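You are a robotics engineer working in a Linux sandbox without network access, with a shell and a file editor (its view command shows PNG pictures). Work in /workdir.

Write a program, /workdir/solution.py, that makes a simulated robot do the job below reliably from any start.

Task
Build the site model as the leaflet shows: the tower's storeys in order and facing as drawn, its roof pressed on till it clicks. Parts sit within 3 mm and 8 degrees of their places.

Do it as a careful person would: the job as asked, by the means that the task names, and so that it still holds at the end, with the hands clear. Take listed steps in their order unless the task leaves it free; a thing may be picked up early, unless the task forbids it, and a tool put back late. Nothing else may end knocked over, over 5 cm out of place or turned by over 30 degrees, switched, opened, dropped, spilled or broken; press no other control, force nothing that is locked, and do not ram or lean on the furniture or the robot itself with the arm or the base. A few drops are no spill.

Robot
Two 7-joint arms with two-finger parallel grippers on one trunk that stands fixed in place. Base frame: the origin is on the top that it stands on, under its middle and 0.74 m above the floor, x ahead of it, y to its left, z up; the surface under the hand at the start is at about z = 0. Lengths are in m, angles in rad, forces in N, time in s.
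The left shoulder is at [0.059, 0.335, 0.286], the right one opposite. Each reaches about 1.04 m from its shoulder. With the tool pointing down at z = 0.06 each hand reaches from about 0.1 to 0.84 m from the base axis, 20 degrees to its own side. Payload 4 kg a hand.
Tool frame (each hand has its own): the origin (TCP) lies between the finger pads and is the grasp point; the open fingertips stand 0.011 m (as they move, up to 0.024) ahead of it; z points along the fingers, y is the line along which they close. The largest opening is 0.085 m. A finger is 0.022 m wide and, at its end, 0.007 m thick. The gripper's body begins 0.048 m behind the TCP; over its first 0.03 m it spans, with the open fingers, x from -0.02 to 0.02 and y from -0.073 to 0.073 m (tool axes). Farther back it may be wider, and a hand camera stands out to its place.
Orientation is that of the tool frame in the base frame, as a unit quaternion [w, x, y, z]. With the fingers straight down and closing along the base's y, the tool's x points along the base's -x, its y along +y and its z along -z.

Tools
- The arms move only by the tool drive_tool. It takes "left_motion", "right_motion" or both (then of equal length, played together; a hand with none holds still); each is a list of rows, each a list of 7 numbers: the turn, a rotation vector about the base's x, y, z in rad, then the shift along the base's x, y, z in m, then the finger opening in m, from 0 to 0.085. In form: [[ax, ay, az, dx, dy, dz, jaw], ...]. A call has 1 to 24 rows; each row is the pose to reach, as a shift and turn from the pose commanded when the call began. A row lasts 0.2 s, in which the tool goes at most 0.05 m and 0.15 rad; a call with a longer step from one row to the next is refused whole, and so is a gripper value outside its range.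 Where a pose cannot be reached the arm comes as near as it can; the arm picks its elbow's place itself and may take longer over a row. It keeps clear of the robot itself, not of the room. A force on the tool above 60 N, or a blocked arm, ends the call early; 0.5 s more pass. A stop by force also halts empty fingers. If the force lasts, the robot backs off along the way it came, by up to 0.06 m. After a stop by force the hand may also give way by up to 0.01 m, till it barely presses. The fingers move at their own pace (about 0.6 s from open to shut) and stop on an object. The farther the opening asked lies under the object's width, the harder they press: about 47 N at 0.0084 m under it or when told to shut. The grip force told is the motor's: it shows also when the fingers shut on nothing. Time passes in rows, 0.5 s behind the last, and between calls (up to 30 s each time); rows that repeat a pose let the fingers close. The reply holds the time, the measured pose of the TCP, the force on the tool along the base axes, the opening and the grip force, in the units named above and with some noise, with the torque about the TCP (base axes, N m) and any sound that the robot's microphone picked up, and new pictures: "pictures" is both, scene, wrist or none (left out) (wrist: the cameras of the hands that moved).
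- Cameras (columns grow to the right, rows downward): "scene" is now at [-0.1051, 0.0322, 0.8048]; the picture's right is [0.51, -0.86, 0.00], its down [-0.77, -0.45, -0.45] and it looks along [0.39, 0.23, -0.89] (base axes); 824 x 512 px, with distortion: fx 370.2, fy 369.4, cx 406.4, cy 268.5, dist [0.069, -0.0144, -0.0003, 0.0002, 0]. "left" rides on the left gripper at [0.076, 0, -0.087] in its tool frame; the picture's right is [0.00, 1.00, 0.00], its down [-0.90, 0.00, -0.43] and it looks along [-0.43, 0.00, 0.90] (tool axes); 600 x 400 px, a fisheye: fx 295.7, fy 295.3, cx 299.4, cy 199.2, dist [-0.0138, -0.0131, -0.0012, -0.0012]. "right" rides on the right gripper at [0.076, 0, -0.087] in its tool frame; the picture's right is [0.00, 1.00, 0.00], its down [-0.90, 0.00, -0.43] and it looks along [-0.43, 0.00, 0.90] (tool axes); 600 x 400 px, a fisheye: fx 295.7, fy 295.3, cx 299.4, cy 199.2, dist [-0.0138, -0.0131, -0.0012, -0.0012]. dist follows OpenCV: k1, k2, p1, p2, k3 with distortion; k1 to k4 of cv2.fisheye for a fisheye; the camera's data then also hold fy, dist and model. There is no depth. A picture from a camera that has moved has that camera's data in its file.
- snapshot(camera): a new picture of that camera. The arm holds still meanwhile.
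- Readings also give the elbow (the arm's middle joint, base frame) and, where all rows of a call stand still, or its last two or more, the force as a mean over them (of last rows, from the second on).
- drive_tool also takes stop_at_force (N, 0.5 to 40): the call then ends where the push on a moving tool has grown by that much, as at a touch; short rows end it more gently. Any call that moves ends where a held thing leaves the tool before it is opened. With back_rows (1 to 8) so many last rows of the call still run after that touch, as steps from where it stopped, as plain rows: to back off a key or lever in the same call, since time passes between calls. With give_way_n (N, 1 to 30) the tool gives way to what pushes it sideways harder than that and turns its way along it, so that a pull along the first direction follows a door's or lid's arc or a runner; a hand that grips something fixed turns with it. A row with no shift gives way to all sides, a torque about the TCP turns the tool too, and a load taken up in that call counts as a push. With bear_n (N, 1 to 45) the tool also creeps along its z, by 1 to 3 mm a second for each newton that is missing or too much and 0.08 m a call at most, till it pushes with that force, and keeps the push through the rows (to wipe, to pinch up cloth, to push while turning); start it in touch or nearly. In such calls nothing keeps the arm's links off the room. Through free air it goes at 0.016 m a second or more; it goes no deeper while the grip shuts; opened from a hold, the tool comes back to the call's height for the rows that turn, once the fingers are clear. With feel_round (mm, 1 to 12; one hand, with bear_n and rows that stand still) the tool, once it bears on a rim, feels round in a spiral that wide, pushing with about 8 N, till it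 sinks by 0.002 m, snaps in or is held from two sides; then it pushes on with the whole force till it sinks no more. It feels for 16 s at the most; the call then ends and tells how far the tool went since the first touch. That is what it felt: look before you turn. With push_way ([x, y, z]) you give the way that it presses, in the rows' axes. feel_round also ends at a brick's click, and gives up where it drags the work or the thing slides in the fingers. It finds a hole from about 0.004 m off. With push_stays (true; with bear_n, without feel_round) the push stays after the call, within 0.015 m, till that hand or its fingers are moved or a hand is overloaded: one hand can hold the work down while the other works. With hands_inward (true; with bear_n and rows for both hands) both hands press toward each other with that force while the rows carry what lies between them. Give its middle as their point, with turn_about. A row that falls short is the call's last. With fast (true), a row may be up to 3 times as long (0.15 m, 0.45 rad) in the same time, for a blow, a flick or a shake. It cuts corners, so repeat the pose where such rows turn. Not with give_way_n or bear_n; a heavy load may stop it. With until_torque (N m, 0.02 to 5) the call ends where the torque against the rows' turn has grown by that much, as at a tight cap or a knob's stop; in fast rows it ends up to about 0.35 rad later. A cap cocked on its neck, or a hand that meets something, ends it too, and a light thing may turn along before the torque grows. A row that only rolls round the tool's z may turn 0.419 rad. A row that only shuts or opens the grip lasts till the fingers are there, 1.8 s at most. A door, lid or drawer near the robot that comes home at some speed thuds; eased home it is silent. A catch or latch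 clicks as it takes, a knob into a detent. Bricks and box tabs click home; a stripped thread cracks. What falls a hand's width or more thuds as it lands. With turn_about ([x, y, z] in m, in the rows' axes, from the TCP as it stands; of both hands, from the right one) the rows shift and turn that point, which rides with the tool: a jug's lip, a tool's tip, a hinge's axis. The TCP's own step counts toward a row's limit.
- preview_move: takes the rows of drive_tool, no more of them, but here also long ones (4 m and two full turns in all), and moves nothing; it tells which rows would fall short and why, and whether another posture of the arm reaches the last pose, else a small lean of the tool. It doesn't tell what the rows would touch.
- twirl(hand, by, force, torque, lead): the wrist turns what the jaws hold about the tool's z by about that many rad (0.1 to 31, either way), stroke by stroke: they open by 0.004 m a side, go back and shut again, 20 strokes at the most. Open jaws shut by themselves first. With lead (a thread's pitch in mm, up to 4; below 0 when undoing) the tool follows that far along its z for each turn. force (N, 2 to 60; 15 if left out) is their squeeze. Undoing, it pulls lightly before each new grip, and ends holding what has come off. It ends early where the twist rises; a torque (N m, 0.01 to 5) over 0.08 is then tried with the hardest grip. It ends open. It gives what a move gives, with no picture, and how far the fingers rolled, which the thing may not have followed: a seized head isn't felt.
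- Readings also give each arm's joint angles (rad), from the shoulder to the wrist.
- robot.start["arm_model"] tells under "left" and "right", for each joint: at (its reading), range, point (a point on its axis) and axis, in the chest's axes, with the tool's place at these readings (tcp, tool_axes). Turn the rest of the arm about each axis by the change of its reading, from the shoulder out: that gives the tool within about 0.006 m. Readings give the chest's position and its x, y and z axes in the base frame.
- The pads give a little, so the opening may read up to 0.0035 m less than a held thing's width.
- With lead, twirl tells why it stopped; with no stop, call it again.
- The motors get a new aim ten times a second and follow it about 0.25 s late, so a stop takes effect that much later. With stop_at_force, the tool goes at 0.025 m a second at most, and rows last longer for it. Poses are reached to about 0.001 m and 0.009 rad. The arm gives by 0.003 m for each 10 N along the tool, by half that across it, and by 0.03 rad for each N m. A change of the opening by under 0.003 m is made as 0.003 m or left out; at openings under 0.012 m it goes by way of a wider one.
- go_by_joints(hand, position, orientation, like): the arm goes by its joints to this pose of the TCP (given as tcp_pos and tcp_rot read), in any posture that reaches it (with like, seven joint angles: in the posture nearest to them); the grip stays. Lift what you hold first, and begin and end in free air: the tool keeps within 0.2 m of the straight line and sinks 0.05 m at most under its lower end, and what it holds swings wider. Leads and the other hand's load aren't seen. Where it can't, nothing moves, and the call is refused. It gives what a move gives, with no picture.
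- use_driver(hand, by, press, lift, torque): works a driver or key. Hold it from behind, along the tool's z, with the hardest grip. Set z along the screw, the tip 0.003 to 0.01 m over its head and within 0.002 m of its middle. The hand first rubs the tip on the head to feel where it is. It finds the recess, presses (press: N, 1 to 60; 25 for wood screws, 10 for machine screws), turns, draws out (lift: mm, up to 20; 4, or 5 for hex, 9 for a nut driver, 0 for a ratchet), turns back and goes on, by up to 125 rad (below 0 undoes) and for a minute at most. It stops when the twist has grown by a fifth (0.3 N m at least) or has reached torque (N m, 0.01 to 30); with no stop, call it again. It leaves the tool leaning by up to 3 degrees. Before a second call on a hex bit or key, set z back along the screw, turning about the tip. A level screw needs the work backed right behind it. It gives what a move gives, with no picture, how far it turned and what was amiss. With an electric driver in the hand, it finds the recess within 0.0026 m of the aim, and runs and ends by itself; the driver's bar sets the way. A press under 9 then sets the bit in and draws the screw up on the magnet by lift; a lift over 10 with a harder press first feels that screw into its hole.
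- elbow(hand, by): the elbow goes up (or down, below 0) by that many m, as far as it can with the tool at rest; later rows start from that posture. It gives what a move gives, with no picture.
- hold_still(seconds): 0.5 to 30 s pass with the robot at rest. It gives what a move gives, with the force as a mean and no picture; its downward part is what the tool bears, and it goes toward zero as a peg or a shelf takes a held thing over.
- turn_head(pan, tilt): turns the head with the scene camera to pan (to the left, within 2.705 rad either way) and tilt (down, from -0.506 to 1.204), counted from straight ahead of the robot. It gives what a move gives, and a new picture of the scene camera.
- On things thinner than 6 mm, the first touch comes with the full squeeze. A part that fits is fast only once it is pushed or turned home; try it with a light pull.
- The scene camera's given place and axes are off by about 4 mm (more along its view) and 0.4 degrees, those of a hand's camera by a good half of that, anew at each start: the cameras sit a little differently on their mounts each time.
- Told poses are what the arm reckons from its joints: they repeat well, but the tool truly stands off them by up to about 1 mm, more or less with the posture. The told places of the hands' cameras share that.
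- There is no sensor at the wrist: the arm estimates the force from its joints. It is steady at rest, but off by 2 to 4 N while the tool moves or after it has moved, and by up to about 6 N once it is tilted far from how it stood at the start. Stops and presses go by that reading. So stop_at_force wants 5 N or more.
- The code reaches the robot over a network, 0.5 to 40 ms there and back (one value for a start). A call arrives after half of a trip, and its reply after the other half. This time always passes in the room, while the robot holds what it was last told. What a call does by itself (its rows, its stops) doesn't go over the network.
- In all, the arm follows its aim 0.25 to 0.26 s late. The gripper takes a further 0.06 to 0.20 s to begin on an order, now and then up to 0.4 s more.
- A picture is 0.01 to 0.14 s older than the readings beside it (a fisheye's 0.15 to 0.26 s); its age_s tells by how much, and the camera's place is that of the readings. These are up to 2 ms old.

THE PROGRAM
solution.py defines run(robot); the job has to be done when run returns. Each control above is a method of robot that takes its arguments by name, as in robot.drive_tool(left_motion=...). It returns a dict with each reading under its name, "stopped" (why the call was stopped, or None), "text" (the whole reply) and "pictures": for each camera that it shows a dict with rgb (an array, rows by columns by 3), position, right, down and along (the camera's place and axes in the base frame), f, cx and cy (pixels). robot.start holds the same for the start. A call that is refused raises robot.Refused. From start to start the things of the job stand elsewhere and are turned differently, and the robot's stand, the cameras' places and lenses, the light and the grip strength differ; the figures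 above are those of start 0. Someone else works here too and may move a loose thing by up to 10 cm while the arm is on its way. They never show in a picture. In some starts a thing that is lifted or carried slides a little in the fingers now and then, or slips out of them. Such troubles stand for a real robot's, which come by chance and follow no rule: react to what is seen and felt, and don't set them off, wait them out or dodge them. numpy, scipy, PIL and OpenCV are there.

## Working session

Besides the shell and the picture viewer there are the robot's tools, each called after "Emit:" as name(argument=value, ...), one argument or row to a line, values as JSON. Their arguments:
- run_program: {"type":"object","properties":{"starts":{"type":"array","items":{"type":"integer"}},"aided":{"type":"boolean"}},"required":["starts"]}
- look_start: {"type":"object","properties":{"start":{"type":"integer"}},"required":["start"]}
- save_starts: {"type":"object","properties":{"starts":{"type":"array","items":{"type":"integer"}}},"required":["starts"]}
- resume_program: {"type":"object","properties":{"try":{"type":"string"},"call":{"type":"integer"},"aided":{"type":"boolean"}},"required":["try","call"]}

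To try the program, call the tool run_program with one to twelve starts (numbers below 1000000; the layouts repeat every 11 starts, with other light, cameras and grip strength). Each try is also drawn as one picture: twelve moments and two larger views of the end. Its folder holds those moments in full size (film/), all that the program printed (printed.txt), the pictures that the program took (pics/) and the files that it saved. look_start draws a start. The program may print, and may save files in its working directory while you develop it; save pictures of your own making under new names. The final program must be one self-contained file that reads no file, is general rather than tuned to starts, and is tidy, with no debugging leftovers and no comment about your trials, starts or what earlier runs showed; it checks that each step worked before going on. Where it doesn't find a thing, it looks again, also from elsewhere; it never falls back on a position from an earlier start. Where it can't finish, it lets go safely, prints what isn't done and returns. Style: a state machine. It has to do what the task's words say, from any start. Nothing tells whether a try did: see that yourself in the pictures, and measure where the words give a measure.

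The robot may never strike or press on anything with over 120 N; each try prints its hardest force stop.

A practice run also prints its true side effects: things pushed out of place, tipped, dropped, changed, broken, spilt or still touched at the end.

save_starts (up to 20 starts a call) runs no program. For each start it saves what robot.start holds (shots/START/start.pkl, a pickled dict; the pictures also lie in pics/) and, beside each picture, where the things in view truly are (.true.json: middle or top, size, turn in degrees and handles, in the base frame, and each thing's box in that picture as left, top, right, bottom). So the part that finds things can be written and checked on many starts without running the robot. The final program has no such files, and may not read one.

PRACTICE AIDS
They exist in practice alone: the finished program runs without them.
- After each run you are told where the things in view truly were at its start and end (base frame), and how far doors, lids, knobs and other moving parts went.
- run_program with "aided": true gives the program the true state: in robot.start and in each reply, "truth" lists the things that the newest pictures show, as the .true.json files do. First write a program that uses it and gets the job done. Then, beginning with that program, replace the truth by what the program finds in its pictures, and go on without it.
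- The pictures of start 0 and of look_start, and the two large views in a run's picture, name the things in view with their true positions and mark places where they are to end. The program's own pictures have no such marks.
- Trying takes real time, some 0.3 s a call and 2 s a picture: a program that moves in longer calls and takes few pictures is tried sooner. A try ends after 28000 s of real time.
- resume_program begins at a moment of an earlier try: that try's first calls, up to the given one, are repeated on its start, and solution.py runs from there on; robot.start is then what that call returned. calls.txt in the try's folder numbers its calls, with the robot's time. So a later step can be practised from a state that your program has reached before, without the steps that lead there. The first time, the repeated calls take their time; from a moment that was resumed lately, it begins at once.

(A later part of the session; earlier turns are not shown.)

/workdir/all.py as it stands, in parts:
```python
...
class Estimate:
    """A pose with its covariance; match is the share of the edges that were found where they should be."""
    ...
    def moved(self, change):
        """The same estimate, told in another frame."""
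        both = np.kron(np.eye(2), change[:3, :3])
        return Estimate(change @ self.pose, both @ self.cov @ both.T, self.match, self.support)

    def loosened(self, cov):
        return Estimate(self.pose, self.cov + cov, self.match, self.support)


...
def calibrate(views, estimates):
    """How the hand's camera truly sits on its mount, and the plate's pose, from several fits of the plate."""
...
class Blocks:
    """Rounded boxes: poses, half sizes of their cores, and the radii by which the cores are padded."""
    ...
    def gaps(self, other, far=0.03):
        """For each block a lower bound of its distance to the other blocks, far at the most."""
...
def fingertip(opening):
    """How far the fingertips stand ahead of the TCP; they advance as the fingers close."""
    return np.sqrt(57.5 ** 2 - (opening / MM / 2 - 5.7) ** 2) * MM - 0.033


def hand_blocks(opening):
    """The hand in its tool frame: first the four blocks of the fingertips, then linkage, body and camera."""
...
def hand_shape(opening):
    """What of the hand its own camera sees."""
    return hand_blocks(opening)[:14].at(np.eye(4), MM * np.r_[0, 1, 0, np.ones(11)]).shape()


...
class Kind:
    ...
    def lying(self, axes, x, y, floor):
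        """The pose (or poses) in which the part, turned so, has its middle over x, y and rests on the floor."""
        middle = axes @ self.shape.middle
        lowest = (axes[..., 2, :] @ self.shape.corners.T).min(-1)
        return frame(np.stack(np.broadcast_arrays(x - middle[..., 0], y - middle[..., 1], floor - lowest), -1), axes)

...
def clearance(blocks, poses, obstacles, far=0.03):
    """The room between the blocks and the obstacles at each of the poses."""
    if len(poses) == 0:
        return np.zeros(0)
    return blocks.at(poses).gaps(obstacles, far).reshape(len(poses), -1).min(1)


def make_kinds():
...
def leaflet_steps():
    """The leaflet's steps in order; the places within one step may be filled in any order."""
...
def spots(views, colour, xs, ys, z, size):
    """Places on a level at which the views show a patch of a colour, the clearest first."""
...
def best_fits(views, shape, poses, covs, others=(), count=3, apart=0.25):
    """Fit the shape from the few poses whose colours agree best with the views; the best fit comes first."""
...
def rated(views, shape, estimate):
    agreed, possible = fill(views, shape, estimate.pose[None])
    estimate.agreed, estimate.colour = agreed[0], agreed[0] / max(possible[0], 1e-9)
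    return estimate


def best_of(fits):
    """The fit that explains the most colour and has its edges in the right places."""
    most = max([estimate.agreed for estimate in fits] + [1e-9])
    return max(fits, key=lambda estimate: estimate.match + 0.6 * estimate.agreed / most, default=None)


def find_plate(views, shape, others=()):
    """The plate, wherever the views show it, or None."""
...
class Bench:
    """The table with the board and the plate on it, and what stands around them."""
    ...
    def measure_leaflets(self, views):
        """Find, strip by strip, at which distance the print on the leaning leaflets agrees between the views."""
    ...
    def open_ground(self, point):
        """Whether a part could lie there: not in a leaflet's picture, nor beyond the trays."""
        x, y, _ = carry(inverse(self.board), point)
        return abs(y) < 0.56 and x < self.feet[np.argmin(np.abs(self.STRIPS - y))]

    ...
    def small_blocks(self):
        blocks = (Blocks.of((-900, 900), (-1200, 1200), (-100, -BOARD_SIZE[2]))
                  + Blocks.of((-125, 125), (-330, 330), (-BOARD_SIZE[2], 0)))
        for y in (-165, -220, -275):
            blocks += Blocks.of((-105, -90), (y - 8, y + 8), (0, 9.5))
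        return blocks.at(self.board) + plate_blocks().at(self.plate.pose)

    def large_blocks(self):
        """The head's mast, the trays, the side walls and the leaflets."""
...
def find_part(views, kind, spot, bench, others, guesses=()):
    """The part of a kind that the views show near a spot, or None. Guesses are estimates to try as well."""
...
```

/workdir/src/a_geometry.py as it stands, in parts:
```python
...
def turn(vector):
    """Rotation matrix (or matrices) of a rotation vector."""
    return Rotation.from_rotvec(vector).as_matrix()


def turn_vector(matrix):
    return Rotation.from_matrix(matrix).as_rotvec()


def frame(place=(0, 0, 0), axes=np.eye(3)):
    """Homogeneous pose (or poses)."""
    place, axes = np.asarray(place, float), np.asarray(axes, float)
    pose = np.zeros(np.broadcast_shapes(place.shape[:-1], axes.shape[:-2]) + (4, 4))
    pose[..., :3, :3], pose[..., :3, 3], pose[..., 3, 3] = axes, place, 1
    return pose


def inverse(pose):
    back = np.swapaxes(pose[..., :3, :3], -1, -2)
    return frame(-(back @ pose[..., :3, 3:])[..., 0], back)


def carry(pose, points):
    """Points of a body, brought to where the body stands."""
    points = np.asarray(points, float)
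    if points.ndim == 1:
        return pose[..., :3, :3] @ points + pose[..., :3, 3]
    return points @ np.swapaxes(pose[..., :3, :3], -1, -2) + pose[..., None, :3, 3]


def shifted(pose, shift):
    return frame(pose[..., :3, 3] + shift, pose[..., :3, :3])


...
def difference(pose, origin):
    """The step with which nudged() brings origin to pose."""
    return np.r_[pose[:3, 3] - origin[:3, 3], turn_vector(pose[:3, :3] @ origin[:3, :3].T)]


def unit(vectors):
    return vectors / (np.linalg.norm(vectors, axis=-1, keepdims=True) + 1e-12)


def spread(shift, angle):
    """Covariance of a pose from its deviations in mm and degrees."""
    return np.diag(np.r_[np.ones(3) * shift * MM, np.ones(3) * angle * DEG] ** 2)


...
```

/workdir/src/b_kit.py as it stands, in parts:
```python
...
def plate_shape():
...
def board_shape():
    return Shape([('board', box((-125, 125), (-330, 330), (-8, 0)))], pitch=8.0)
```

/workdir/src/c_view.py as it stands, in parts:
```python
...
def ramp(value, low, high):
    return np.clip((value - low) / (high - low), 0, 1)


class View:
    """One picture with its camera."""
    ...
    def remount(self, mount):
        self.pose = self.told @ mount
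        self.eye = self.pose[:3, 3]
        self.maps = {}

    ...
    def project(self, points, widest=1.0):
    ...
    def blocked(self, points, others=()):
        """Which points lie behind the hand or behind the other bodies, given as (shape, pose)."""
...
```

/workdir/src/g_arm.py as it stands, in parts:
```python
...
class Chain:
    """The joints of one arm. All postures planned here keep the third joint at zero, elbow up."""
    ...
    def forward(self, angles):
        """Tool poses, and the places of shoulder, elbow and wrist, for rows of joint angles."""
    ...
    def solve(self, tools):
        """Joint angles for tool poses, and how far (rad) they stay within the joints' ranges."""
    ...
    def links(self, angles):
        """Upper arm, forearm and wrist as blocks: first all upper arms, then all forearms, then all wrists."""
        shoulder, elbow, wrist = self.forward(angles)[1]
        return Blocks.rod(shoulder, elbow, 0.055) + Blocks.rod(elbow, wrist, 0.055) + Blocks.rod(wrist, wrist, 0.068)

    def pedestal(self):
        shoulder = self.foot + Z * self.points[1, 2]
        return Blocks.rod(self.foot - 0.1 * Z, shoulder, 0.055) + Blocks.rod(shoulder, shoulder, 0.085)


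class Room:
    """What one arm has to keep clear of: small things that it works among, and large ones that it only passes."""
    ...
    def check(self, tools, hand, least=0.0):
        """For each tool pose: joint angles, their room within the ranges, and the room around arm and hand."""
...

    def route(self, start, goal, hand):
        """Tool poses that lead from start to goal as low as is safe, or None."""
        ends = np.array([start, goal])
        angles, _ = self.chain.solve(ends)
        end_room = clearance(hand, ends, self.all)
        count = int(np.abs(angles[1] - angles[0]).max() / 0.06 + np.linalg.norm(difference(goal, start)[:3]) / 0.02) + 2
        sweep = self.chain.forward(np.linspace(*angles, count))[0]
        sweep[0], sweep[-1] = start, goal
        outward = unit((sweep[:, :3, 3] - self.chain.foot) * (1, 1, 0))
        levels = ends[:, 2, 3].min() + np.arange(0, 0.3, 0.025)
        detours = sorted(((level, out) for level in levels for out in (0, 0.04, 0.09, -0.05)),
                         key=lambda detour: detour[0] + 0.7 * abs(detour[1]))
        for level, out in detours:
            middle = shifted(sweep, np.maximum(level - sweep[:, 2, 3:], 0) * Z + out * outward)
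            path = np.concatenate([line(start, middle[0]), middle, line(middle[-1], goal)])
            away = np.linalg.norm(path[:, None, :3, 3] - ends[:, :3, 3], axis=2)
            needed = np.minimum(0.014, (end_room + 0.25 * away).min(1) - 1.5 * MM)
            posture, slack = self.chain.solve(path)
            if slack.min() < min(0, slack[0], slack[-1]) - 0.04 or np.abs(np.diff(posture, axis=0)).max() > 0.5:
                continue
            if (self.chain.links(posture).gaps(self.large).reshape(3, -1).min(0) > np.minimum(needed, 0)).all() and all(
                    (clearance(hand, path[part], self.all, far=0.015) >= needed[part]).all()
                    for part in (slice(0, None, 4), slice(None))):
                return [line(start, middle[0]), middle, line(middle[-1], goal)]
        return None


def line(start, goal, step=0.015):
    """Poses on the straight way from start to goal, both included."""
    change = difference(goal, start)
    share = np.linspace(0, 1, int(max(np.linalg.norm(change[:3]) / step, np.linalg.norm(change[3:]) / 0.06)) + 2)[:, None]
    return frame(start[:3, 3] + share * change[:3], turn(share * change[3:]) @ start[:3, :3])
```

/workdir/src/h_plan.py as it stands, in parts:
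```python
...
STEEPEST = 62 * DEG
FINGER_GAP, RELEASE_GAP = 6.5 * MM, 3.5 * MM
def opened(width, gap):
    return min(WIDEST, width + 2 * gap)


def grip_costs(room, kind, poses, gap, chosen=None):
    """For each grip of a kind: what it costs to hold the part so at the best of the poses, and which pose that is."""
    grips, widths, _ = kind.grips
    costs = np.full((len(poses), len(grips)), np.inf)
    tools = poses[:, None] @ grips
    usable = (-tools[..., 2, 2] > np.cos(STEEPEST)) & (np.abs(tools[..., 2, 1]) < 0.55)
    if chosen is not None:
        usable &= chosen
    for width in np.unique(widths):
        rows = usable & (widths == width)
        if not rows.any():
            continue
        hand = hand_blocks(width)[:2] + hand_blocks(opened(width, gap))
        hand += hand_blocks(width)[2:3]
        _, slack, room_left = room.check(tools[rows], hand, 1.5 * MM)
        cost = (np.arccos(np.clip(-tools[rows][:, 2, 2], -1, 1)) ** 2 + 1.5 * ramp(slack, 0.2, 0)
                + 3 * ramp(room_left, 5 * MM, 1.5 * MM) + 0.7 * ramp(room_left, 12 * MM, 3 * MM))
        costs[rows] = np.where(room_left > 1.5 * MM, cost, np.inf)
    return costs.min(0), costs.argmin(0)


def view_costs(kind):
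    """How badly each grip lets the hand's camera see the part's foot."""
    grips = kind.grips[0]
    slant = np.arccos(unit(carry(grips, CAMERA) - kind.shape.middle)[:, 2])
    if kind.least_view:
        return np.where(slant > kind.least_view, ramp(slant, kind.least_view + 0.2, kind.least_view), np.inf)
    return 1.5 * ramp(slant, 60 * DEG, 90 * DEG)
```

```bash
cd /workdir; cat > src/j_drive.py <<'E'


# ------------------------------------------------------------------ driving an arm

class Trouble(Exception):
    """A step did not go as planned."""


class Slipped(Trouble):
    """The part has left the fingers."""


class Arm:
    """One arm with its hand and camera. Moves are given as poses of the tool in the base frame."""

    def __init__(self, robot, name):
        self.robot, self.name, self.reading = robot, name, robot.start
        self.chain = Chain(robot.start['arm_model'][name], np.array(robot.start['chest position']))
        self.jaw = min(self.opening, WIDEST)
        self.mount, self.calibrated = np.eye(4), False

    def read(self, what):
        return self.reading[f'{self.name}_{what}']

    @property
    def tool(self):
        return frame(self.read('tcp_pos'), Rotation.from_quat(np.roll(self.read('tcp_rot'), -1)).as_matrix())

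    @property
    def angles(self):
        return np.array(self.read('joint angles'))

    @property
    def opening(self):
        return self.read('opening')

    def view(self, picture):
        return View(picture, self.mount, (hand_shape(min(self.opening, WIDEST)), self.tool))

    def look(self):
        return self.view(self.robot.snapshot(camera=self.name)['pictures'][self.name])

    def play(self, poses, **options):
        """One call of drive_tool through the poses. Tells why it stopped early, if it did."""
        here = self.tool
        rows = [[*map(float, np.roll(difference(pose, here), 3)), float(self.jaw)] for pose in poses]
        self.reading = self.robot.drive_tool(**{f'{self.name}_motion': rows}, **options)
        stopped = self.reading['stopped']
        if stopped and 'left the tool' in stopped:
            raise Slipped('the part slipped out of the fingers')
        return stopped

    def rows(self, legs, step):
        """The legs of a way, cut into rows no longer than step, with a pause at each corner."""
        rows, last = [], self.tool
        for leg in legs:
            leg = np.concatenate([line(a, b, step / 4) for a, b in zip([last, *leg], leg)])
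            count = len(rows)
            for pose, following in zip(leg, leg[1:]):
                change = difference(following, last)
                if np.linalg.norm(change[:3]) > step or np.linalg.norm(change[3:]) > 0.14:
                    rows.append(pose)
                    last = pose
            last = leg[-1]
            rows += [last] * (1 + (len(rows) > count))
        return rows

    def follow(self, legs, step=0.04):
        """Move through free air along the legs, each a row of poses, and come to rest."""
        rows = self.rows(legs, step) + [legs[-1][-1]]
        while rows:
            batch = self.rows([rows[:1]], step)[:-1] + rows[:22]
            stopped = self.play(batch[:24])
            rows = rows[22 - max(0, len(batch) - 24):]
            miss = difference(batch[:24][-1], self.tool)
            if stopped or np.linalg.norm(miss[:3]) > 8 * MM or np.linalg.norm(miss[3:]) > 4 * DEG:
                raise Trouble(f'the {self.name} arm did not get through ({stopped or "it fell short"})')

    def go(self, goal, step=0.02):
        self.follow([goal[None]], step)

    def feel(self, goal, force, step=0.005):
        """Move straight to the goal, but stop at a touch. Tells whether it touched."""
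        way = line(self.tool, goal, max(step, np.linalg.norm(difference(goal, self.tool)[:3]) / 21))[1:]
        return bool(self.play(way[-24:], stop_at_force=force))

    def set_jaw(self, opening):
        self.jaw = float(np.clip(opening, 0, WIDEST))
        self.play([self.tool] * 2)

    def mend_posture(self):
        """Bring the elbow back over the arm if it has wandered off."""
        wanted = self.chain.solve(self.tool[None])[0]
        planned, actual = self.chain.forward(wanted)[1][1], self.chain.forward(self.angles[None])[1][1]
        if np.linalg.norm(planned - actual) > 0.05 or np.abs(wanted - self.angles)[0, 3:].max() > 0.5:
            quaternion = np.roll(Rotation.from_matrix(self.tool[:3, :3]).as_quat(), 1)
            try:
                self.reading = self.robot.go_by_joints(hand=self.name, position=self.tool[:3, 3].tolist(),
                                                       orientation=quaternion.tolist(), like=wanted[0].tolist())
            except self.robot.Refused:
                pass
E
cat > src/k_build.py <<'E'


# ------------------------------------------------------------------ the job

class Thing:
    """One part: where it is (in the tool frame while it is held), and its place once it is built in."""

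    def __init__(self, kind, estimate):
        self.kind, self.estimate, self.place = kind, estimate, None


class Move:
    """One carry of a thing: by which arm and grip, from which twin of its pose, and where to."""

    def __init__(self, thing, arm, index, twin, place, goal, cost):
        self.thing, self.kind, self.arm, self.index, self.cost = thing, thing.kind, arm, index, cost
        self.grip, self.width = thing.kind.grips[0][index], thing.kind.grips[1][index]
        self.twin, self.place, self.goal = twin, place, goal

    @property
    def pick(self):
        return self.thing.estimate.pose @ self.twin @ self.grip


def way_out(tool):
    """The way up along which open fingers pass the sides of what they straddle."""
    return unit(Z - tool[:3, 1] * tool[2, 1])


class Builder:
    """The state machine. Each state is a method that returns the next one; None ends the job."""

    HOVER = 0.05
    HEADROOM = 0.068

    def __init__(self, robot):
        self.robot = robot
        self.kinds, self.steps = make_kinds(), leaflet_steps()
        self.plate_shape = plate_shape()
        self.arms = [Arm(robot, name) for name in ('left', 'right')]
        self.arm = self.bench = self.move = self.held = None
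        self.things, self.troubles = [], 0

    def run(self):
        state = self.find_bench
        while state:
            try:
                state = state()
            except (Trouble, self.robot.Refused) as trouble:
                print(f'{state.__name__}: {trouble}')
                self.troubles += 1
                state = self.recover if self.troubles < 4 else None

    # -- what is known

    def pose_of(self, thing):
        if thing.place:
            return self.bench.plate.pose @ thing.place.pose
        return self.arm.tool @ thing.estimate.pose if thing is self.held else thing.estimate.pose

    def bodies(self, without=None):
        """All that may hide something else from a camera."""
        return [(self.plate_shape, self.bench.plate.pose)] * (without != 'plate') + [
            (thing.kind.shape, self.pose_of(thing)) for thing in self.things if thing is not without]

    def room(self, arm, without=None):
        small, large = self.bench.small_blocks(), self.bench.large_blocks()
        for thing in self.things:
            if thing is not without and thing is not self.held:
                small += thing.kind.blocks.at(self.pose_of(thing))
        other = self.other(arm)
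        angles = other.chain.solve(self.parking(other)[None])[0]
        large += (other.chain.pedestal() + other.chain.links(angles).at(np.eye(4), 0.03)
                  + Blocks.of((-110, 110), (-110, 110), (-310, 50), 80, self.parking(other)))
        return Room(arm.chain, small, large)

    def other(self, arm):
        return self.arms[arm is self.arms[0]]

    def parking(self, arm):
        """A pose high up and to the arm's own side, as far as the walls allow."""
        middle = self.bench.board[1, 3] if self.bench else -np.sign(arm.chain.foot[1]) * 0.34
        aside = np.clip(1.7 * arm.chain.foot[1], middle - 0.62, middle + 0.62) - arm.chain.foot[1]
        bearing = np.arcsin(aside / 0.3)
        return frame(arm.chain.foot + (0.3 * np.cos(bearing), aside, 0.45), turn(Z * bearing) @ turn(X * np.pi))

    def open_places(self):
        filled = [thing.place for thing in self.things]
        return [[place for place in step if place not in filled] for step in self.steps
                if any(place not in filled for place in step)]

    def loose(self, kind):
        return [thing for thing in self.things if thing.kind is kind and not thing.place]

    def lacking(self, name):
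        wanted = sum(place.kind == name for step in self.steps for place in step)
        return wanted - sum(thing.kind is self.kinds[name] for thing in self.things)

    # -- moving about

    def travel(self, goal, jaw=None):
        """Take the hand, with what it holds, to a pose in free air."""
        arm = self.arm
        if jaw is not None:
            arm.jaw = jaw
        hand = hand_blocks(min(arm.opening, WIDEST))
        if self.held:
            hand += self.held.kind.blocks.at(self.held.estimate.pose)
        elif abs(arm.jaw - arm.opening) > 5 * MM:
            hand += hand_blocks(arm.jaw)[:12]
        legs = self.room(arm).route(arm.tool, goal, hand, self.bench.table + self.HEADROOM)
        if legs is None:
            raise Trouble('no clear way')
        arm.follow(legs, 0.03 if self.held else 0.045)

    def park(self, arm):
        """Straight up, then over to the parking pose."""
        goal = self.parking(arm)
        if np.linalg.norm(difference(goal, arm.tool)[:3]) < 0.02:
            return
        if arm is self.arm:
            return self.travel(goal)
        raised = shifted(arm.tool, Z * max(0, 0.36 - arm.tool[2, 3]))
        angles = arm.chain.solve(np.array([raised, goal]))[0]
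        arm.follow([raised[None], arm.chain.forward(np.linspace(*angles, 40))[0]], 0.045)

    def use(self, arm):
        """Make this arm the working one, with the other out of its way and its camera calibrated."""
        if arm is not self.arm:
            self.park(self.other(arm))
            self.arm = arm
        if not arm.calibrated:
            return self.calibrate_camera()
        return []

    def look_at(self, point, distance, bearing=None):
        """A picture of a point from above. bearing is the side of the hand on which the camera should be."""
        arm, room = self.arm, self.room(self.arm)
        yaw, pitch, roll = box(np.arange(-180, 180, 15), np.arange(-45, 31, 15), (-20, 0, 20)).T * DEG
        axes = turn(yaw[:, None] * Z) @ turn(pitch[:, None] * Y) @ turn((roll + np.pi)[:, None] * X)
        sight = axes @ unit(np.array([-0.3, 0, 0.95]))
        tools = frame(point - distance * sight - axes @ CAMERA, axes)
        hand = hand_blocks(WIDEST)
        angles, slack, room_left = room.check(tools, hand, 0.014)
        cost = (3 * np.arccos(-sight[:, 2]) ** 2 + ramp(slack, 0.3, 0) + np.abs(roll)
                + 0.25 * np.abs(angles - arm.chain.solve(arm.tool[None])[0]).max(1))
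        if bearing is not None:
            cost += 2 * (1 - np.cos(yaw - bearing))
        cost[(room_left < 0.014) | (tools[:, 2, 3] < self.bench.table + 0.1)] = np.inf
        for k in np.argsort(cost)[:4]:
            if np.isfinite(cost[k]) and room.route(arm.tool, tools[k], hand, self.bench.table + self.HEADROOM):
                self.travel(tools[k], WIDEST)
                return [arm.look()]
        return []

    # -- seeing

    def calibrate_camera(self):
        plate = self.bench.plate
        outward = np.arctan2(*(plate.pose[1::-1, 3] - self.arm.chain.foot[1::-1]))
        views, fits = [], []
        side = np.sign(np.sin(np.arctan2(*self.arm.tool[1::-1, 0]) - outward)) or 1
        for bearing, distance in ((1.7, 0.3), (0, 0.27), (-1.7, 0.3)):
            for view in self.look_at(plate.pose[:3, 3], distance, outward + side * bearing):
                estimate = find_plate([view], self.plate_shape, self.bodies('plate'))
                if estimate:
                    views.append(view)
                    fits.append(fit([view], self.plate_shape, Estimate(estimate.pose, spread(5, 2)), self.bodies('plate')))
        if len(views) < 2:
            raise Trouble('the plate is not in sight')
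        self.arm.mount, pose = calibrate(views, fits)
        self.arm.calibrated = True
        self.bench.plate = Estimate(pose, spread(0.5, 0.1))
        for view in views:
            view.remount(self.arm.mount)
        return views

    def check_plate(self, view):
        """The plate as this view shows it. It is loose, so it is found anew if it has moved."""
        others, known = self.bodies('plate'), self.bench.plate
        estimate = fit([view], self.plate_shape, Estimate(known.pose, spread((2, 2, 0.8), (0.2, 0.2, 1))), others)
        if estimate.match < 0.5:
            estimate = find_plate([view], self.plate_shape, others)
            if estimate is None:
                return None
            level = frame((*estimate.pose[:2, 3], known.pose[2, 3]), estimate.pose[:3, :3])
            estimate = fit([view], self.plate_shape, Estimate(level, spread((2, 2, 0.8), (0.2, 0.2, 1))), others)
        if estimate.match < 0.5 or estimate.support < 25:
            return None
        bearing = np.arctan2(estimate.pose[1, 0], estimate.pose[0, 0])
        self.bench.plate = Estimate(frame((*estimate.pose[:2, 3], known.pose[2, 3]), turn(Z * bearing)), known.cov)
        return estimate

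    def hunt(self, name, views):
        """Look in the views for parts of a kind whose whereabouts are not known."""
        kind, bench = self.kinds[name], self.bench
        x, y, z = bench.board[:3, 3]
        fits = []
        for colour, size in ([('lime', 0.02), ('dark', 0.03)] if kind.colour == 'white' else [(kind.colour, 0.03)]):
            tried = 0
            for spot in spots(views, colour, (x - 0.48, x + 0.3), (y - 0.56, y + 0.56), z + 0.015, size):
                taken = [carry(estimate.pose, kind.shape.middle) for estimate in fits] + [
                    carry(self.pose_of(thing), thing.kind.shape.middle) for thing in self.things
                    if thing.kind is kind or (colour != kind.colour)]
                on_plate = (np.abs(carry(inverse(bench.plate.pose), spot)[:2]) < (0.085, 0.125)).all()
                if (not bench.open_ground(spot) or (on_plate and colour != kind.colour)
                        or any(np.linalg.norm((spot - middle)[:2]) < 0.022 + 0.01 * (colour != kind.colour) for middle in taken)):
                    continue
                estimate = find_part(self.nearest(views, spot), kind, spot, bench, self.bodies())
                tried += 1
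                if estimate and all(np.linalg.norm(carry(estimate.pose, kind.shape.middle) - middle) > 0.02 for middle in taken):
                    fits.append(estimate)
                if tried >= 8 or sum(estimate.match > 0.66 for estimate in fits) >= self.lacking(name):
                    break
            if len(fits) >= self.lacking(name):
                break
        fits.sort(key=lambda estimate: -estimate.match - estimate.colour)
        self.things += [Thing(kind, estimate) for estimate in fits[:self.lacking(name)]]

    def nearest(self, views, point, count=3):
        """The few views that show a point best."""
        around = point + box((-0.015, 0.015), (-0.015, 0.015), (0,))
        posts = [(arm.chain.pedestal()[:1].shape(), np.eye(4)) for arm in self.arms]
        worth = [(view.read(view.free(), view.project(around)) * ~view.blocked(around, posts)).mean() ** 2
                 / np.linalg.norm(view.eye - point) for view in views]
        return [views[k] for k in np.argsort(worth)[::-1][:count] if worth[k] >= 0.4 * max(worth)]

    def sight(self, thing, view):
        """Bring a loose thing's pose up to date from a view. Tells whether it was there."""
        kind, known = thing.kind, thing.estimate
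        middle = carry(known.pose, kind.shape.middle)
        estimate = find_part([view], kind, middle, self.bench, self.bodies(thing), [known.loosened(spread(1, 2))])
        if estimate:
            twins = estimate.pose @ kind.twins
            estimate.pose = twins[np.argmin(np.linalg.norm((twins - known.pose)[:, :3, :3], axis=(1, 2)))]
            thing.estimate = estimate
        return estimate is not None

    def sight_held(self, view):
        """Bring the held part's pose in the fingers up to date; it may have slid or turned between them."""
        thing, tool = self.held, self.arm.tool
        shape, known = thing.kind.shape, thing.estimate.pose
        centred = Estimate(known, spread((1.5, 1, 1.5), (1.5, 2.5, 1.5))).moved(tool)
        estimate = rated([view], shape, fit([view], shape, centred))
        if estimate.match < 0.7 or np.linalg.norm(difference(estimate.pose, centred.pose)[:3]) > 2 * MM:
            pad = Z * (fingertip(self.move.width) - 10 * MM)
            swings = frame(pad, turn(np.arange(-40, 41, 8)[:, None] * DEG * Y)) @ frame(-pad) @ known
            slides = box(np.arange(-15, 16, 3), (0,), np.arange(-12, 19, 3)) * MM
            poses = tool @ shifted(swings[:, None], slides).reshape(-1, 4, 4)
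            cov = Estimate(known, spread((3, 1, 3), (2, 6, 2))).moved(tool).cov
            estimate = best_of([estimate] + best_fits([view], shape, poses, [cov] * len(poses), count=4, apart=0.15))
        if estimate.match < 0.35 or estimate.colour < 0.15:
            raise Slipped('the part is not to be seen between the fingers')
        thing.estimate = estimate.moved(inverse(tool))

    # -- planning

    def plan(self, things, place, arms, last=None):
        """The cheapest way to bring one of the things to the place, by way of a regrip if need be."""
        kind = things[0].kind
        goals = self.bench.plate.pose @ place.pose @ kind.twins
        moves, picks, puts = [], {}, {}
        for arm in arms:
            here = arm.chain.solve(arm.tool[None])[0]
            for thing in things:
                room = self.room(arm, thing)
                if arm not in puts:
                    cost, twin = grip_costs(room, kind, goals, RELEASE_GAP)
                    puts[arm] = cost + view_costs(kind) + kind.grips[2], twin
                cost, twin = grip_costs(room, kind, thing.estimate.pose @ kind.twins, FINGER_GAP, here=here)
                picks[arm, thing] = cost + 2.5 * (arm is not self.arm), twin
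                total = picks[arm, thing][0] + puts[arm][0]
                k = np.argmin(total)
                moves.append(Move(thing, arm, k, kind.twins[twin[k]], place, place.pose @ kind.twins[puts[arm][1][k]], total[k]))
            if min(move.cost for move in moves) < 3.5:
                break
        best = min(moves, key=lambda move: move.cost)
        if best.cost > 6:
            best = min([best] + self.regrips(things, picks, puts), key=lambda move: move.cost)
        return best if np.isfinite(best.cost) else None

    def regrips(self, things, picks, puts):
        """Moves that set a thing down on a free spot from where it can be taken better."""
        kind, moves = things[0].kind, []
        for thing in things:
            spot = self.free_spot(thing)
            toppled = thing.estimate.pose[2, 2] < 0.7
            rests = [rest for rest in kind.rests if rest[2, 2] > 0.99 or (toppled and abs(rest[2, 2]) < 0.1)]
            stages = np.concatenate([kind.lying(turn(np.arange(0, 360, 15)[:, None] * DEG * Z) @ rest, *spot) for rest in rests])
            onward = np.where(stages[:, 2, 2] > 0.99, 30.0, 40.0 if thing.estimate.pose[2, 2] < -0.3 else np.inf)
            for arm, (put, _) in puts.items():
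                costs = stage_costs(self.room(arm, thing), kind, stages, put, FINGER_GAP)
                onward = np.minimum(onward, costs.min(1) + 2.5 * (arm is not self.arm))
            for arm in puts:
                pick, twin = picks[arm, thing]
                total = stage_costs(self.room(arm, thing), kind, stages, pick + kind.grips[2], RELEASE_GAP) + onward[:, None] + 1.5
                stage, k = np.unravel_index(np.argmin(total), total.shape)
                moves.append(Move(thing, arm, k, kind.twins[twin[k]], None, stages[stage], total[stage, k]))
        return moves

    def free_spot(self, thing):
        """A level spot with much room around it that lies well for both arms."""
        bench = self.bench
        points = carry(bench.board, box(np.arange(-185, 126, 10), np.arange(-400, 401, 10), (0,)) * MM)
        beyond = (np.abs(carry(inverse(bench.board), points)[:, :2]) - np.array(BOARD_SIZE[:2]) / 2 * MM).max(1)
        points[beyond > 0, 2] = bench.table
        points = points[np.abs(beyond) > 0.75 * thing.kind.shape.radius + 5 * MM]
        room = self.room(self.arm, thing)
        probes = Blocks.rod(points + 0.02 * Z, points + 0.02 * Z, 0)
        free = np.minimum(probes.gaps(room.all[2:], 0.11), probes.gaps(room.large, 0.2) - 0.06)
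        reach = np.linalg.norm(points[:, None, :2] - [arm.chain.foot[:2] for arm in self.arms], axis=2)
        return points[np.argmax(free - 0.3 * np.abs(reach.min(1) - 0.36) - 0.5 * np.maximum(reach.max(1) - 0.68, 0))]

    # -- states

    def find_bench(self):
        pictures = self.robot.start['pictures']
        views = [View(pictures['scene'])] + [arm.view(pictures[arm.name]) for arm in self.arms]
        plate = best_of(list(filter(None, [find_plate([view], self.plate_shape) for view in views])))
        for arm in self.arms:
            if plate is None:
                self.park(arm)
                views = [arm.look(), View(self.robot.snapshot(camera='scene')['pictures']['scene'])]
                plate = best_of(list(filter(None, [find_plate([view], self.plate_shape) for view in views])))
        if plate is None:
            raise Trouble('the plate is not in sight')
        top = (PLATE_SIZE[2] + BOARD_SIZE[2]) * MM
        bearing = np.arctan2(plate.pose[1, 0], plate.pose[0, 0])
        self.bench = Bench(Estimate(frame((*plate.pose[:2, 3], top), turn(Z * bearing)), plate.cov))
        return self.survey

    def survey(self):
        bench = self.bench
        views = self.use(min(self.arms, key=lambda arm: np.linalg.norm(bench.board[:3, 3] - arm.chain.foot)))
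        bench.board = Bench(bench.plate).board
        side = np.sign((self.arm.tool[:3, 3] + 0.2 * self.arm.tool[:3, 0] - bench.board[:3, 3])[1]) or 1
        for x, y in ((-0.2, 0.22), (0.03, 0.28), (0.06, 0), (0.03, -0.28), (-0.2, -0.22)):
            views += self.look_at(carry(bench.board, (x, side * y, 0)), 0.33)
        bench.board = fit(views, board_shape(), Estimate(bench.board, spread((8, 8, 0.3), (0.05, 0.05, 2))), self.bodies()).pose
        bench.measure_leaflets(views)
        for name in sorted(self.kinds, key=lambda name: self.kinds[name].colour == 'white'):
            self.hunt(name, views)
        return self.choose

    def choose(self):
        steps = self.open_places()
        if not steps:
            return self.finish
        name = steps[0][0].kind
        things = self.loose(self.kinds[name])
        if not things:
            return self.search
        arms = [self.arm, self.other(self.arm)]
        moves = [self.plan(things, place, arms) for place in steps[0]]
        if not any(moves):
            raise Trouble(f'no way to take the {name}')
        self.move = max(filter(None, moves), key=lambda move: move.cost)
        return self.reach

    def search(self):
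        """Look for the part that is needed next, all over the bench."""
        name = self.open_places()[0][0].kind
        for x, y in ((0, 0), (0, 0.27), (-0.22, 0.25), (-0.22, -0.25), (0, -0.27), (0.1, -0.4), (0.1, 0.4), (-0.15, 0)):
            views = self.look_at(carry(self.bench.board, (x, y, 0)), 0.3)
            if views:
                self.check_plate(views[0])
                self.hunt(name, views)
            if self.loose(self.kinds[name]):
                return self.choose
        raise Trouble(f'the {name} is not to be found')

    def reach(self):
        """Hover over the part and look at it closely; plan anew if it is not as it was thought to be."""
        move, thing = self.move, self.move.thing
        self.use(move.arm)
        planned = move.pick
        self.travel(shifted(planned, way_out(planned) * self.HOVER), opened(move.width, FINGER_GAP))
        view = self.arm.look()
        self.check_plate(view)
        if not self.sight(thing, view):
            self.things.remove(thing)
            self.hunt(self.open_places()[0][0].kind, [view])
            return self.choose
        change = difference(move.pick, planned)
        room_left = self.room(self.arm, thing).check(move.pick[None], hand_blocks(self.arm.jaw) + hand_blocks(move.width)[:3])[2]
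        if np.linalg.norm(change[:3]) > 8 * MM or np.linalg.norm(change[3:]) > 12 * DEG or room_left[0] < 0.5 * MM:
            return self.choose
        return self.grip

    def grip(self):
        move, thing, arm = self.move, self.move.thing, self.arm
        arm.go(shifted(move.pick, way_out(move.pick) * (self.HOVER - 0.008)))
        arm.feel(move.pick, 10)
        if np.linalg.norm(difference(move.pick, arm.tool)[:3]) > 3 * MM:
            raise Trouble('the fingers met something on their way down')
        arm.set_jaw(move.width - 7 * MM)
        if not -4 * MM < arm.opening - move.width < 3 * MM or arm.read('grip_force') < 5:
            raise Trouble('the fingers did not close on the part')
        self.held, thing.estimate = thing, Estimate(inverse(move.grip), spread(1, 1))
        arm.go(shifted(arm.tool, Z * 0.035), 0.012)
        return self.carry_over

    def target(self, plate=None):
        """The tool pose that puts the held part where it is to go."""
        move = self.move
        goal = (plate or self.bench.plate).pose @ move.goal if move.place else move.goal
        held = self.held.estimate.pose
        if move.kind.least_view:
            held = held @ frame(axes=turn(Z * turn_vector(held[:3, :3].T @ move.grip[:3, :3].T)[2]))
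        return goal @ inverse(held)

    def carry_over(self):
        entry = self.move.place.entry if self.move.place else 0
        self.travel(shifted(self.target(), Z * (entry + 0.018)))
        return self.align if self.move.place else self.set_down

    def set_down(self):
        arm = self.arm
        self.sight_held(arm.look())
        arm.go(shifted(self.target(), Z * 0.008))
        if not arm.feel(shifted(self.target(), -Z * 0.004), 5, 0.002):
            print('no touch')
        return self.release

    def align(self):
        """Bring the part over its seat, by pictures that show both."""
        arm, entry = self.arm, self.move.place.entry
        for height in (4 * MM, 2.5 * MM, 2.5 * MM, 2.5 * MM):
            view = arm.look()
            self.sight_held(view)
            plate = self.check_plate(view)
            if plate is None:
                raise Trouble('the plate is not in sight')
            self.seat = self.target(plate)
            change = difference(shifted(self.seat, Z * (entry + height)), arm.tool)
            if np.linalg.norm(change[:2]) < 0.6 * MM and np.linalg.norm(change[3:]) < 0.8 * DEG and abs(change[2]) < 3 * MM:
                break
            arm.go(shifted(self.seat, Z * (entry + height)), 0.01)
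        return self.insert

    def insert(self):
        arm, place = self.arm, self.move.place
        for attempt in range(3):
            touched = arm.feel(shifted(self.seat, Z * max(place.entry - 8 * MM, -3 * MM)), 6, 0.002)
            self.note('probe', touched)
            if arm.tool[2, 3] < self.seat[2, 3] + place.entry - 3 * MM:
                break
            view = arm.look()
            self.note('blocked', view)
            arm.play([arm.tool], bear_n=8, feel_round=2.5, push_way=[0, 0, -1])
            self.note('felt', arm.reading['text'][:0])
            if arm.tool[2, 3] < self.seat[2, 3] + place.entry - 3 * MM:
                break
            arm.go(shifted(self.seat, Z * (place.entry + 2.5 * MM)), 0.01)
        else:
            raise Trouble('the part does not go in')
        for attempt in range(3):
            if arm.tool[2, 3] < self.seat[2, 3] + 1.0 * MM and touched:
                break
            touched = arm.feel(shifted(arm.tool, Z * (self.seat[2, 3] - arm.tool[2, 3] - 4 * MM)), 8 + 3 * attempt)
            self.note('down', touched)
        if place.kind == 'roof':
            self.note('roof', arm.look())
            arm.play([arm.tool] * 15, bear_n=35, push_way=[0, 0, -1])
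            self.note('pressed', None)
        self.note('seated', arm.look())
        return self.release

    def note(self, what, value):
        pass

    def release(self):
        move, thing, arm = self.move, self.held, self.arm
        arm.set_jaw(opened(move.width, RELEASE_GAP))
        thing.estimate, self.held = thing.estimate.moved(arm.tool), None
        thing.place = move.place
        entry = move.place.entry if move.place else 0
        arm.go(shifted(arm.tool, Z * max(0.045, entry + 0.01)), 0.012)
        self.note('after', arm.look())
        self.troubles = 0
        return self.choose

    def recover(self):
        arm = self.arm
        arm.set_jaw(opened(self.move.width, FINGER_GAP))
        if self.held:
            self.things.remove(self.held)
            self.held = None
        arm.go(shifted(arm.tool, Z * 0.05))
        self.hunt(self.open_places()[0][0].kind, [arm.look()])
        return self.choose

    def finish(self):
        self.park(self.arm)


def run(robot):
    Builder(robot).run()
E
python3 - <<'E'
s=open('/workdir/src/h_plan.py').read()
a=s.index("def grip_costs"); b=s.index("def view_costs")
s=s[:a]+'''def holding_costs(room, kind, poses, gap, rows=slice(None), here=None):
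    """What it costs to hold the part at each pose by each grip, and to open the fingers there by the gap."""
    grips, widths = kind.grips[0][rows], kind.grips[1][rows]
    tools = poses[:, None] @ grips
    costs = np.full(tools.shape[:2], np.inf)
    usable = (-tools[..., 2, 2] > np.cos(STEEPEST)) & (np.abs(tools[..., 2, 1]) < 0.55)
    for width in np.unique(widths):
        chosen = usable & (widths == width)
        if not chosen.any():
            continue
        shut = hand_blocks(width)
        angles, slack, room_left = room.check(tools[chosen], shut[:1] + shut[2:3] + hand_blocks(opened(width, gap)), 1.5 * MM)
        cost = (np.arccos(np.clip(-tools[chosen][:, 2, 2], -1, 1)) ** 2 + 1.5 * ramp(slack, 0.2, 0)
                + 3 * ramp(room_left, 4 * MM, 1.5 * MM) + 0.7 * ramp(room_left, 12 * MM, 3 * MM))
        if here is not None:
            cost += 0.15 * np.abs(angles - here).max(1)
        costs[chosen] = np.where(room_left > 1.5 * MM, cost, np.inf)
    return costs


def grip_costs(room, kind, twins, gap, here=None):
    """For each grip: its cost at the best of poses that all look the same, and which of them that is."""
    costs = holding_costs(room, kind, twins, gap, here=here)
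    return costs.min(0), costs.argmin(0)


def stage_costs(room, kind, stages, other_end, gap):
    """For each stage and grip: the cost of holding the part there, added to the grip's cost at its other end."""
    costs = np.full((len(stages), len(other_end)), np.inf)
    bins = np.unique(np.c_[kind.grips[0][:, :3, 1:3].reshape(-1, 6).round(2), kind.grips[1]], axis=0, return_inverse=True)[1].ravel()
    order = np.lexsort((other_end, bins))
    rank = np.arange(len(order)) - np.searchsorted(bins[order], bins[order])
    rows = order[(rank < 6) & np.isfinite(other_end[order])]
    if len(rows):
        costs[:, rows] = holding_costs(room, kind, stages, gap, rows) + other_end[rows]
    return costs


'''+s[b:]
open('/workdir/src/h_plan.py','w').write(s)
s=open('/workdir/src/g_arm.py').read()
s=s.replace('''    def route(self, start, goal, hand):
        """Tool poses that lead from start to goal as low as is safe, or None."""''','''    def route(self, start, goal, hand, headroom):
        """Legs of tool poses from start to goal, as low as is safe but over the headroom on long ways; or None."""''')
s=s.replace("""        levels = ends[:, 2, 3].min() + np.arange(0, 0.3, 0.025)
""","""        lowest = ends[:, 2, 3].min()
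        if np.linalg.norm((goal - start)[:2, 3]) > 0.03:
            floor = Blocks.of((-2000, 2000), (-2000, 2000), (-2000, -1000))
            lowest = max(lowest, headroom + (sweep[:, 2, 3] + 1 - clearance(hand, sweep, floor, far=3)).max())
        levels = lowest + np.arange(0, 0.3, 0.025)
""")
open('/workdir/src/g_arm.py','w').write(s)
E
cat > src/z_debug.py <<'E'


# ---- development only
import pickle as _pk, time as _tm, traceback as _tb
np.set_printoptions(precision=2, suppress=True, linewidth=200)
_LOG = []
_B = [None]
def _dd(a, b): return difference(a, b) * np.r_[1e3, 1e3, 1e3, 57.3, 57.3, 57.3]
def _wrap_state(name):
    f = getattr(Builder, name)
    def g(self):
        _B[0] = self; self._state = name
        t = max(a.reading['time'] for a in self.arms); c = _tm.process_time()
        r = f(self)
        m = self.move; o = ''
        if name == 'choose' and m and r == self.reach:
            o = '%s %s cost %.1f w%d tilt %d %s' % (m.kind.colour, m.arm.name, m.cost, m.width * 1e3, np.arccos(-m.grip[2, 2]) / DEG * -np.sign(m.grip[2, 0]), 'direct' if m.place else 'STAGE %s' % m.goal[:3, 3])
        if name == 'survey':
            o = 'mount %s feet %s' % (_dd(self.arm.mount, np.eye(4)), self.bench.feet + self.bench.board[0, 3])
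            for th in self.things:
                e = th.estimate; o += '\n    %s %s yaw %d tilt %d m%.2f c%.2f' % (th.kind.colour, (carry(e.pose, th.kind.shape.middle) * 1e3).round(), np.arctan2(e.pose[1, 0], e.pose[0, 0]) / DEG, np.arccos(min(1, e.pose[2, 2])) / DEG, e.match, e.colour)
        if name in ('reach', 'align') and m: o = 'm%.2f c%.2f' % (m.thing.estimate.match, getattr(m.thing.estimate, 'colour', 9))
        if name == 'align': o += ' inhand %s' % _dd(m.thing.estimate.pose, inverse(m.grip))
        if name == 'grip': o = 'opening %.1f force %.0f' % (self.arm.opening * 1e3, self.arm.read('grip_force'))
        if self.arm and name in ('reach', 'carry_over'): o += ' q %s dq %s' % (self.arm.angles, self.arm.angles - self.arm.chain.solve(self.arm.tool[None])[0][0])
        print('[%5.1f] %s (cpu %.1f) %s' % (t, name, _tm.process_time() - c, o))
        return r
    g.__name__ = name
    setattr(Builder, name, g)
for _n in 'find_bench survey choose search reach grip carry_over set_down align insert release recover finish verify press lower'.split():
    if hasattr(Builder, _n): _wrap_state(_n)
_look = Arm.look
def _look2(self):
    r = self.robot.snapshot(camera=self.name); b = _B[0]; p = dict(r['pictures'][self.name])
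    p['jpg'] = cv2.imencode('.png', p['rgb'])[1]; rgb = p.pop('rgb')
    m = b.move
    _LOG.append(dict(state=b._state, pic=p, truth=r.get('truth'), tool=self.tool, opening=self.opening, mount=self.mount, arm=self.name, time=self.reading['time'],
                     plate=b.bench.plate.pose if b.bench else None, board=b.bench.board if b.bench else None, feet=b.bench.feet if b.bench else None,
                     things=[(next(n for n, k in b.kinds.items() if k is t.kind), b.pose_of(t), t.place is not None, t is b.held, m is not None and t is m.thing) for t in b.things],
                     goal=m.goal if m and m.place else None))
    return self.view(r['pictures'][self.name])
Arm.look = _look2
_play = Arm.play
def _play2(self, poses, **o):
    try: return _play(self, poses, **o)
    finally:
        t = self.reading['text']; extra = [l for l in t.split('\n') if not l.startswith(('left_', 'right_', 'time', 'chest', 'head', 'done', 'truth'))]
        if extra: print('      ~', ' / '.join(extra)[:330])
Arm.play = _play2
def _note(self, what, value):
    a = self.arm; o = ''
    if isinstance(value, View):
        _LOG[-1]['state'] = what
        if self.held:
            e = fit([value], self.held.kind.shape, Estimate(self.held.estimate.pose, spread(2, 3)).moved(a.tool))
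            p = fit([value], self.plate_shape, Estimate(self.bench.plate.pose, spread((2, 2, .8), (.2, .2, 1))), self.bodies('plate'))
            o = 'seen %s m%.2f/%.2f' % (_dd(e.pose, p.pose @ self.move.goal), e.match, p.match)
    else: o = str(value)
    print('    %s: tool-seat %s F %s %s' % (what, _dd(a.tool, self.seat) if hasattr(self, 'seat') else '', a.read('contact_force'), o))
Builder.note = _note
_run = run
def run(robot):
    try: _run(robot)
    except Exception: print(_tb.format_exc())
    finally: _pk.dump(_LOG, open('log.pkl', 'wb'))
E
cat > dev/mk.sh <<'E'
#!/bin/sh
cd /workdir; if [ "$1" = final ]; then cat src/[a-y]_*.py > solution.py; else cat src/[a-z]_*.py > solution.py; fi; python3 -m py_compile solution.py && wc -l solution.py
E
chmod +x dev/mk.sh; dev/mk.sh
```

```text
1720 solution.py
```

Emit:
run_program(
  starts=[0],
  aided=true,
)

```text
start 0: the program ran to its end; ended at 122 s after 64 calls; force stops 0; side effects: none; picture: runs/010_start0/film.png
truly, at the start (base frame, m): orange storey block middle [0.454, 0.495, 0.018], turned -25.0 degrees; white storey block middle [0.038, 0.484, 0.011], turned 36.0 degrees; teal storey block middle [0.14, 0.466, 0.011], turned -33.0 degrees; white storey block middle [0.292, 0.484, 0.019], turned 8.0 degrees; blue storey block middle [0.358, 0.645, 0.017], turned -61.0 degrees; market hall middle [0.419, 0.177, 0.027], turned 14.0 degrees; planetarium dome middle [0.181, -0.014, 0.026], turned -174.0 degrees; foot bridge middle [0.414, 0.329, 0.017], turned -85.0 degrees; model tree middle [0.218, 0.095, 0.032], turned -82.0 degrees; model tree middle [0.111, 0.169, 0.024], turned 159.0 degrees; model tree middle [0.158, 0.088, 0.024], turned 121.0 degrees; tower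 roof middle [0.229, 0.621, 0.025], turned 172.0 degrees; site model leaflet middle [0.602, 0.044, 0.133], turned -88.0 degrees; control board leaflet middle [0.622, 0.525, 0.133], turned -90.0 degrees; site plate middle [0.286, 0.3, 0.077], turned -90.0 degrees; model kit board middle [0.323, 0.3, 0.009], turned -90.0 degrees
truly, at the end (base frame, m): orange storey block middle [0.454, 0.495, 0.018], turned -25.0 degrees; white storey block middle [0.038, 0.484, 0.011], turned 36.0 degrees; teal storey block middle [0.14, 0.466, 0.011], turned -33.0 degrees; white storey block middle [0.292, 0.484, 0.019], turned 8.0 degrees; blue storey block middle [0.358, 0.645, 0.017], turned -61.0 degrees; market hall middle [0.332, 0.234, 0.048], turned -90.0 degrees; planetarium dome middle [0.243, 0.215, 0.05], turned 150.0 degrees; foot bridge middle [0.414, 0.329, 0.017], turned -85.0 degrees; model tree middle [0.218, 0.095, 0.032], turned -82.0 degrees; model tree middle [0.111, 0.169, 0.024], turned 159.0 degrees; model tree middle [0.158, 0.088, 0.024], turned 121.0 degrees; tower roof middle [0.229, 0.621, 0.025], turned 172.0 degrees; site plate middle [0.286, 0.3, 0.077], turned -90.0 degrees; model kit board middle [0.323, 0.3, 0.009], turned -90.0 degrees; site model leaflet middle [0.602, 0.044, 0.133], turned -88.0 degrees
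 purple left cost 2.2 w50 tilt 15 direct
      ~ left joints allow a turn about the tool's z of: [5.585, -2.618]
[ 91.6] reach (cpu 0.4) m0.88 c0.81 q [ 0.7   0.62 -0.72  2.03  0.53  0.73 -1.8 ] dq [-0.5   0.13 -0.72 -0.02  0.6   0.09 -0.59]
      ~ left joints allow a turn about the tool's z of: [5.585, -2.618]
      ~ left joints allow a turn about the tool's z of: [5.585, -2.793]
      ~ left joints allow a turn about the tool's z of: [5.585, -2.793]
      ~ left joints allow a turn about the tool's z of: [5.585, -2.618]
[ 95.9] grip (cpu 0.0) opening 49.6 force 27
      ~ left joints allow a turn about the tool's z of: [4.887, -4.712]
[102.5] carry_over (cpu 0.0)  q [-0.14  0.63 -0.95  2.29  0.61  0.83 -0.74] dq [-0.69  0.22 -0.95 -0.02  0.62  0.16 -0.74]
      ~ left joints allow a turn about the tool's z of: [4.712, -4.712]
[106.8] align (cpu 0.4) m0.88 c9.00 inhand [-0.06 -0.02 -1.15  0.5  -0.13 -0.36]
      ~ left joints allow a turn about the tool's z of: [4.712, -4.712] / stopped in row 7 (left hand): the force on the tool changed by as much as was asked; the commanded pose now lies on the row's line, as far along as the tool got
    probe: tool-seat [ 0.05  0.03  0.85  0.2  -0.11  0.06] F [-0.2, 0.4, 0.5] True
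    seated: tool-seat [ 0.05  0.03  0.85  0.2  -0.11  0.06] F [-0.2, 0.4, 0.5] seen [ 0.2  -0.11  0.8   0.13  0.24  0.28] m0.70/0.83
[108.4] insert (cpu 0.2) 
      ~ left joints allow a turn about the tool's z of: [4.712, -4.712]
      ~ left joints allow a turn about the tool's z of: [4.887, -4.712]
    after: tool-seat [-0.45  0.13 45.55  0.17 -0.22  0.05] F [0.1, -0.8, -2.6] 
[110.6] release (cpu 0.0) 
[113.7] choose (cpu 0.3) pink right cost 5.3 w18 tilt -7 direct
reach: no clear way
      ~ left joints allow a turn about the tool's z of: [4.887, -4.712]
      ~ left joints allow a turn about the tool's z of: [4.887, -2.967]
[113.7] recover (cpu 0.1) 
[116.7] choose (cpu 0.2) pink right cost 5.3 w18 tilt -7 direct
reach: no clear way
      ~ left joints allow a turn about the tool's z of: [4.887, -2.967]
      ~ left joints allow a turn about the tool's z of: [4.887, -2.967]
[116.7] recover (cpu 0.1) 
[119.5] choose (cpu 0.2) pink right cost 5.3 w18 tilt -7 direct
reach: no clear way
      ~ left joints allow a turn about the tool's z of: [4.887, -2.967]
      ~ left joints allow a turn about the tool's z of: [4.712, -2.967]
[119.5] recover (cpu 0.1) 
[122.2] choose (cpu 0.2) pink right cost 5.3 w18 tilt -7 direct
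reach: no clear way
```

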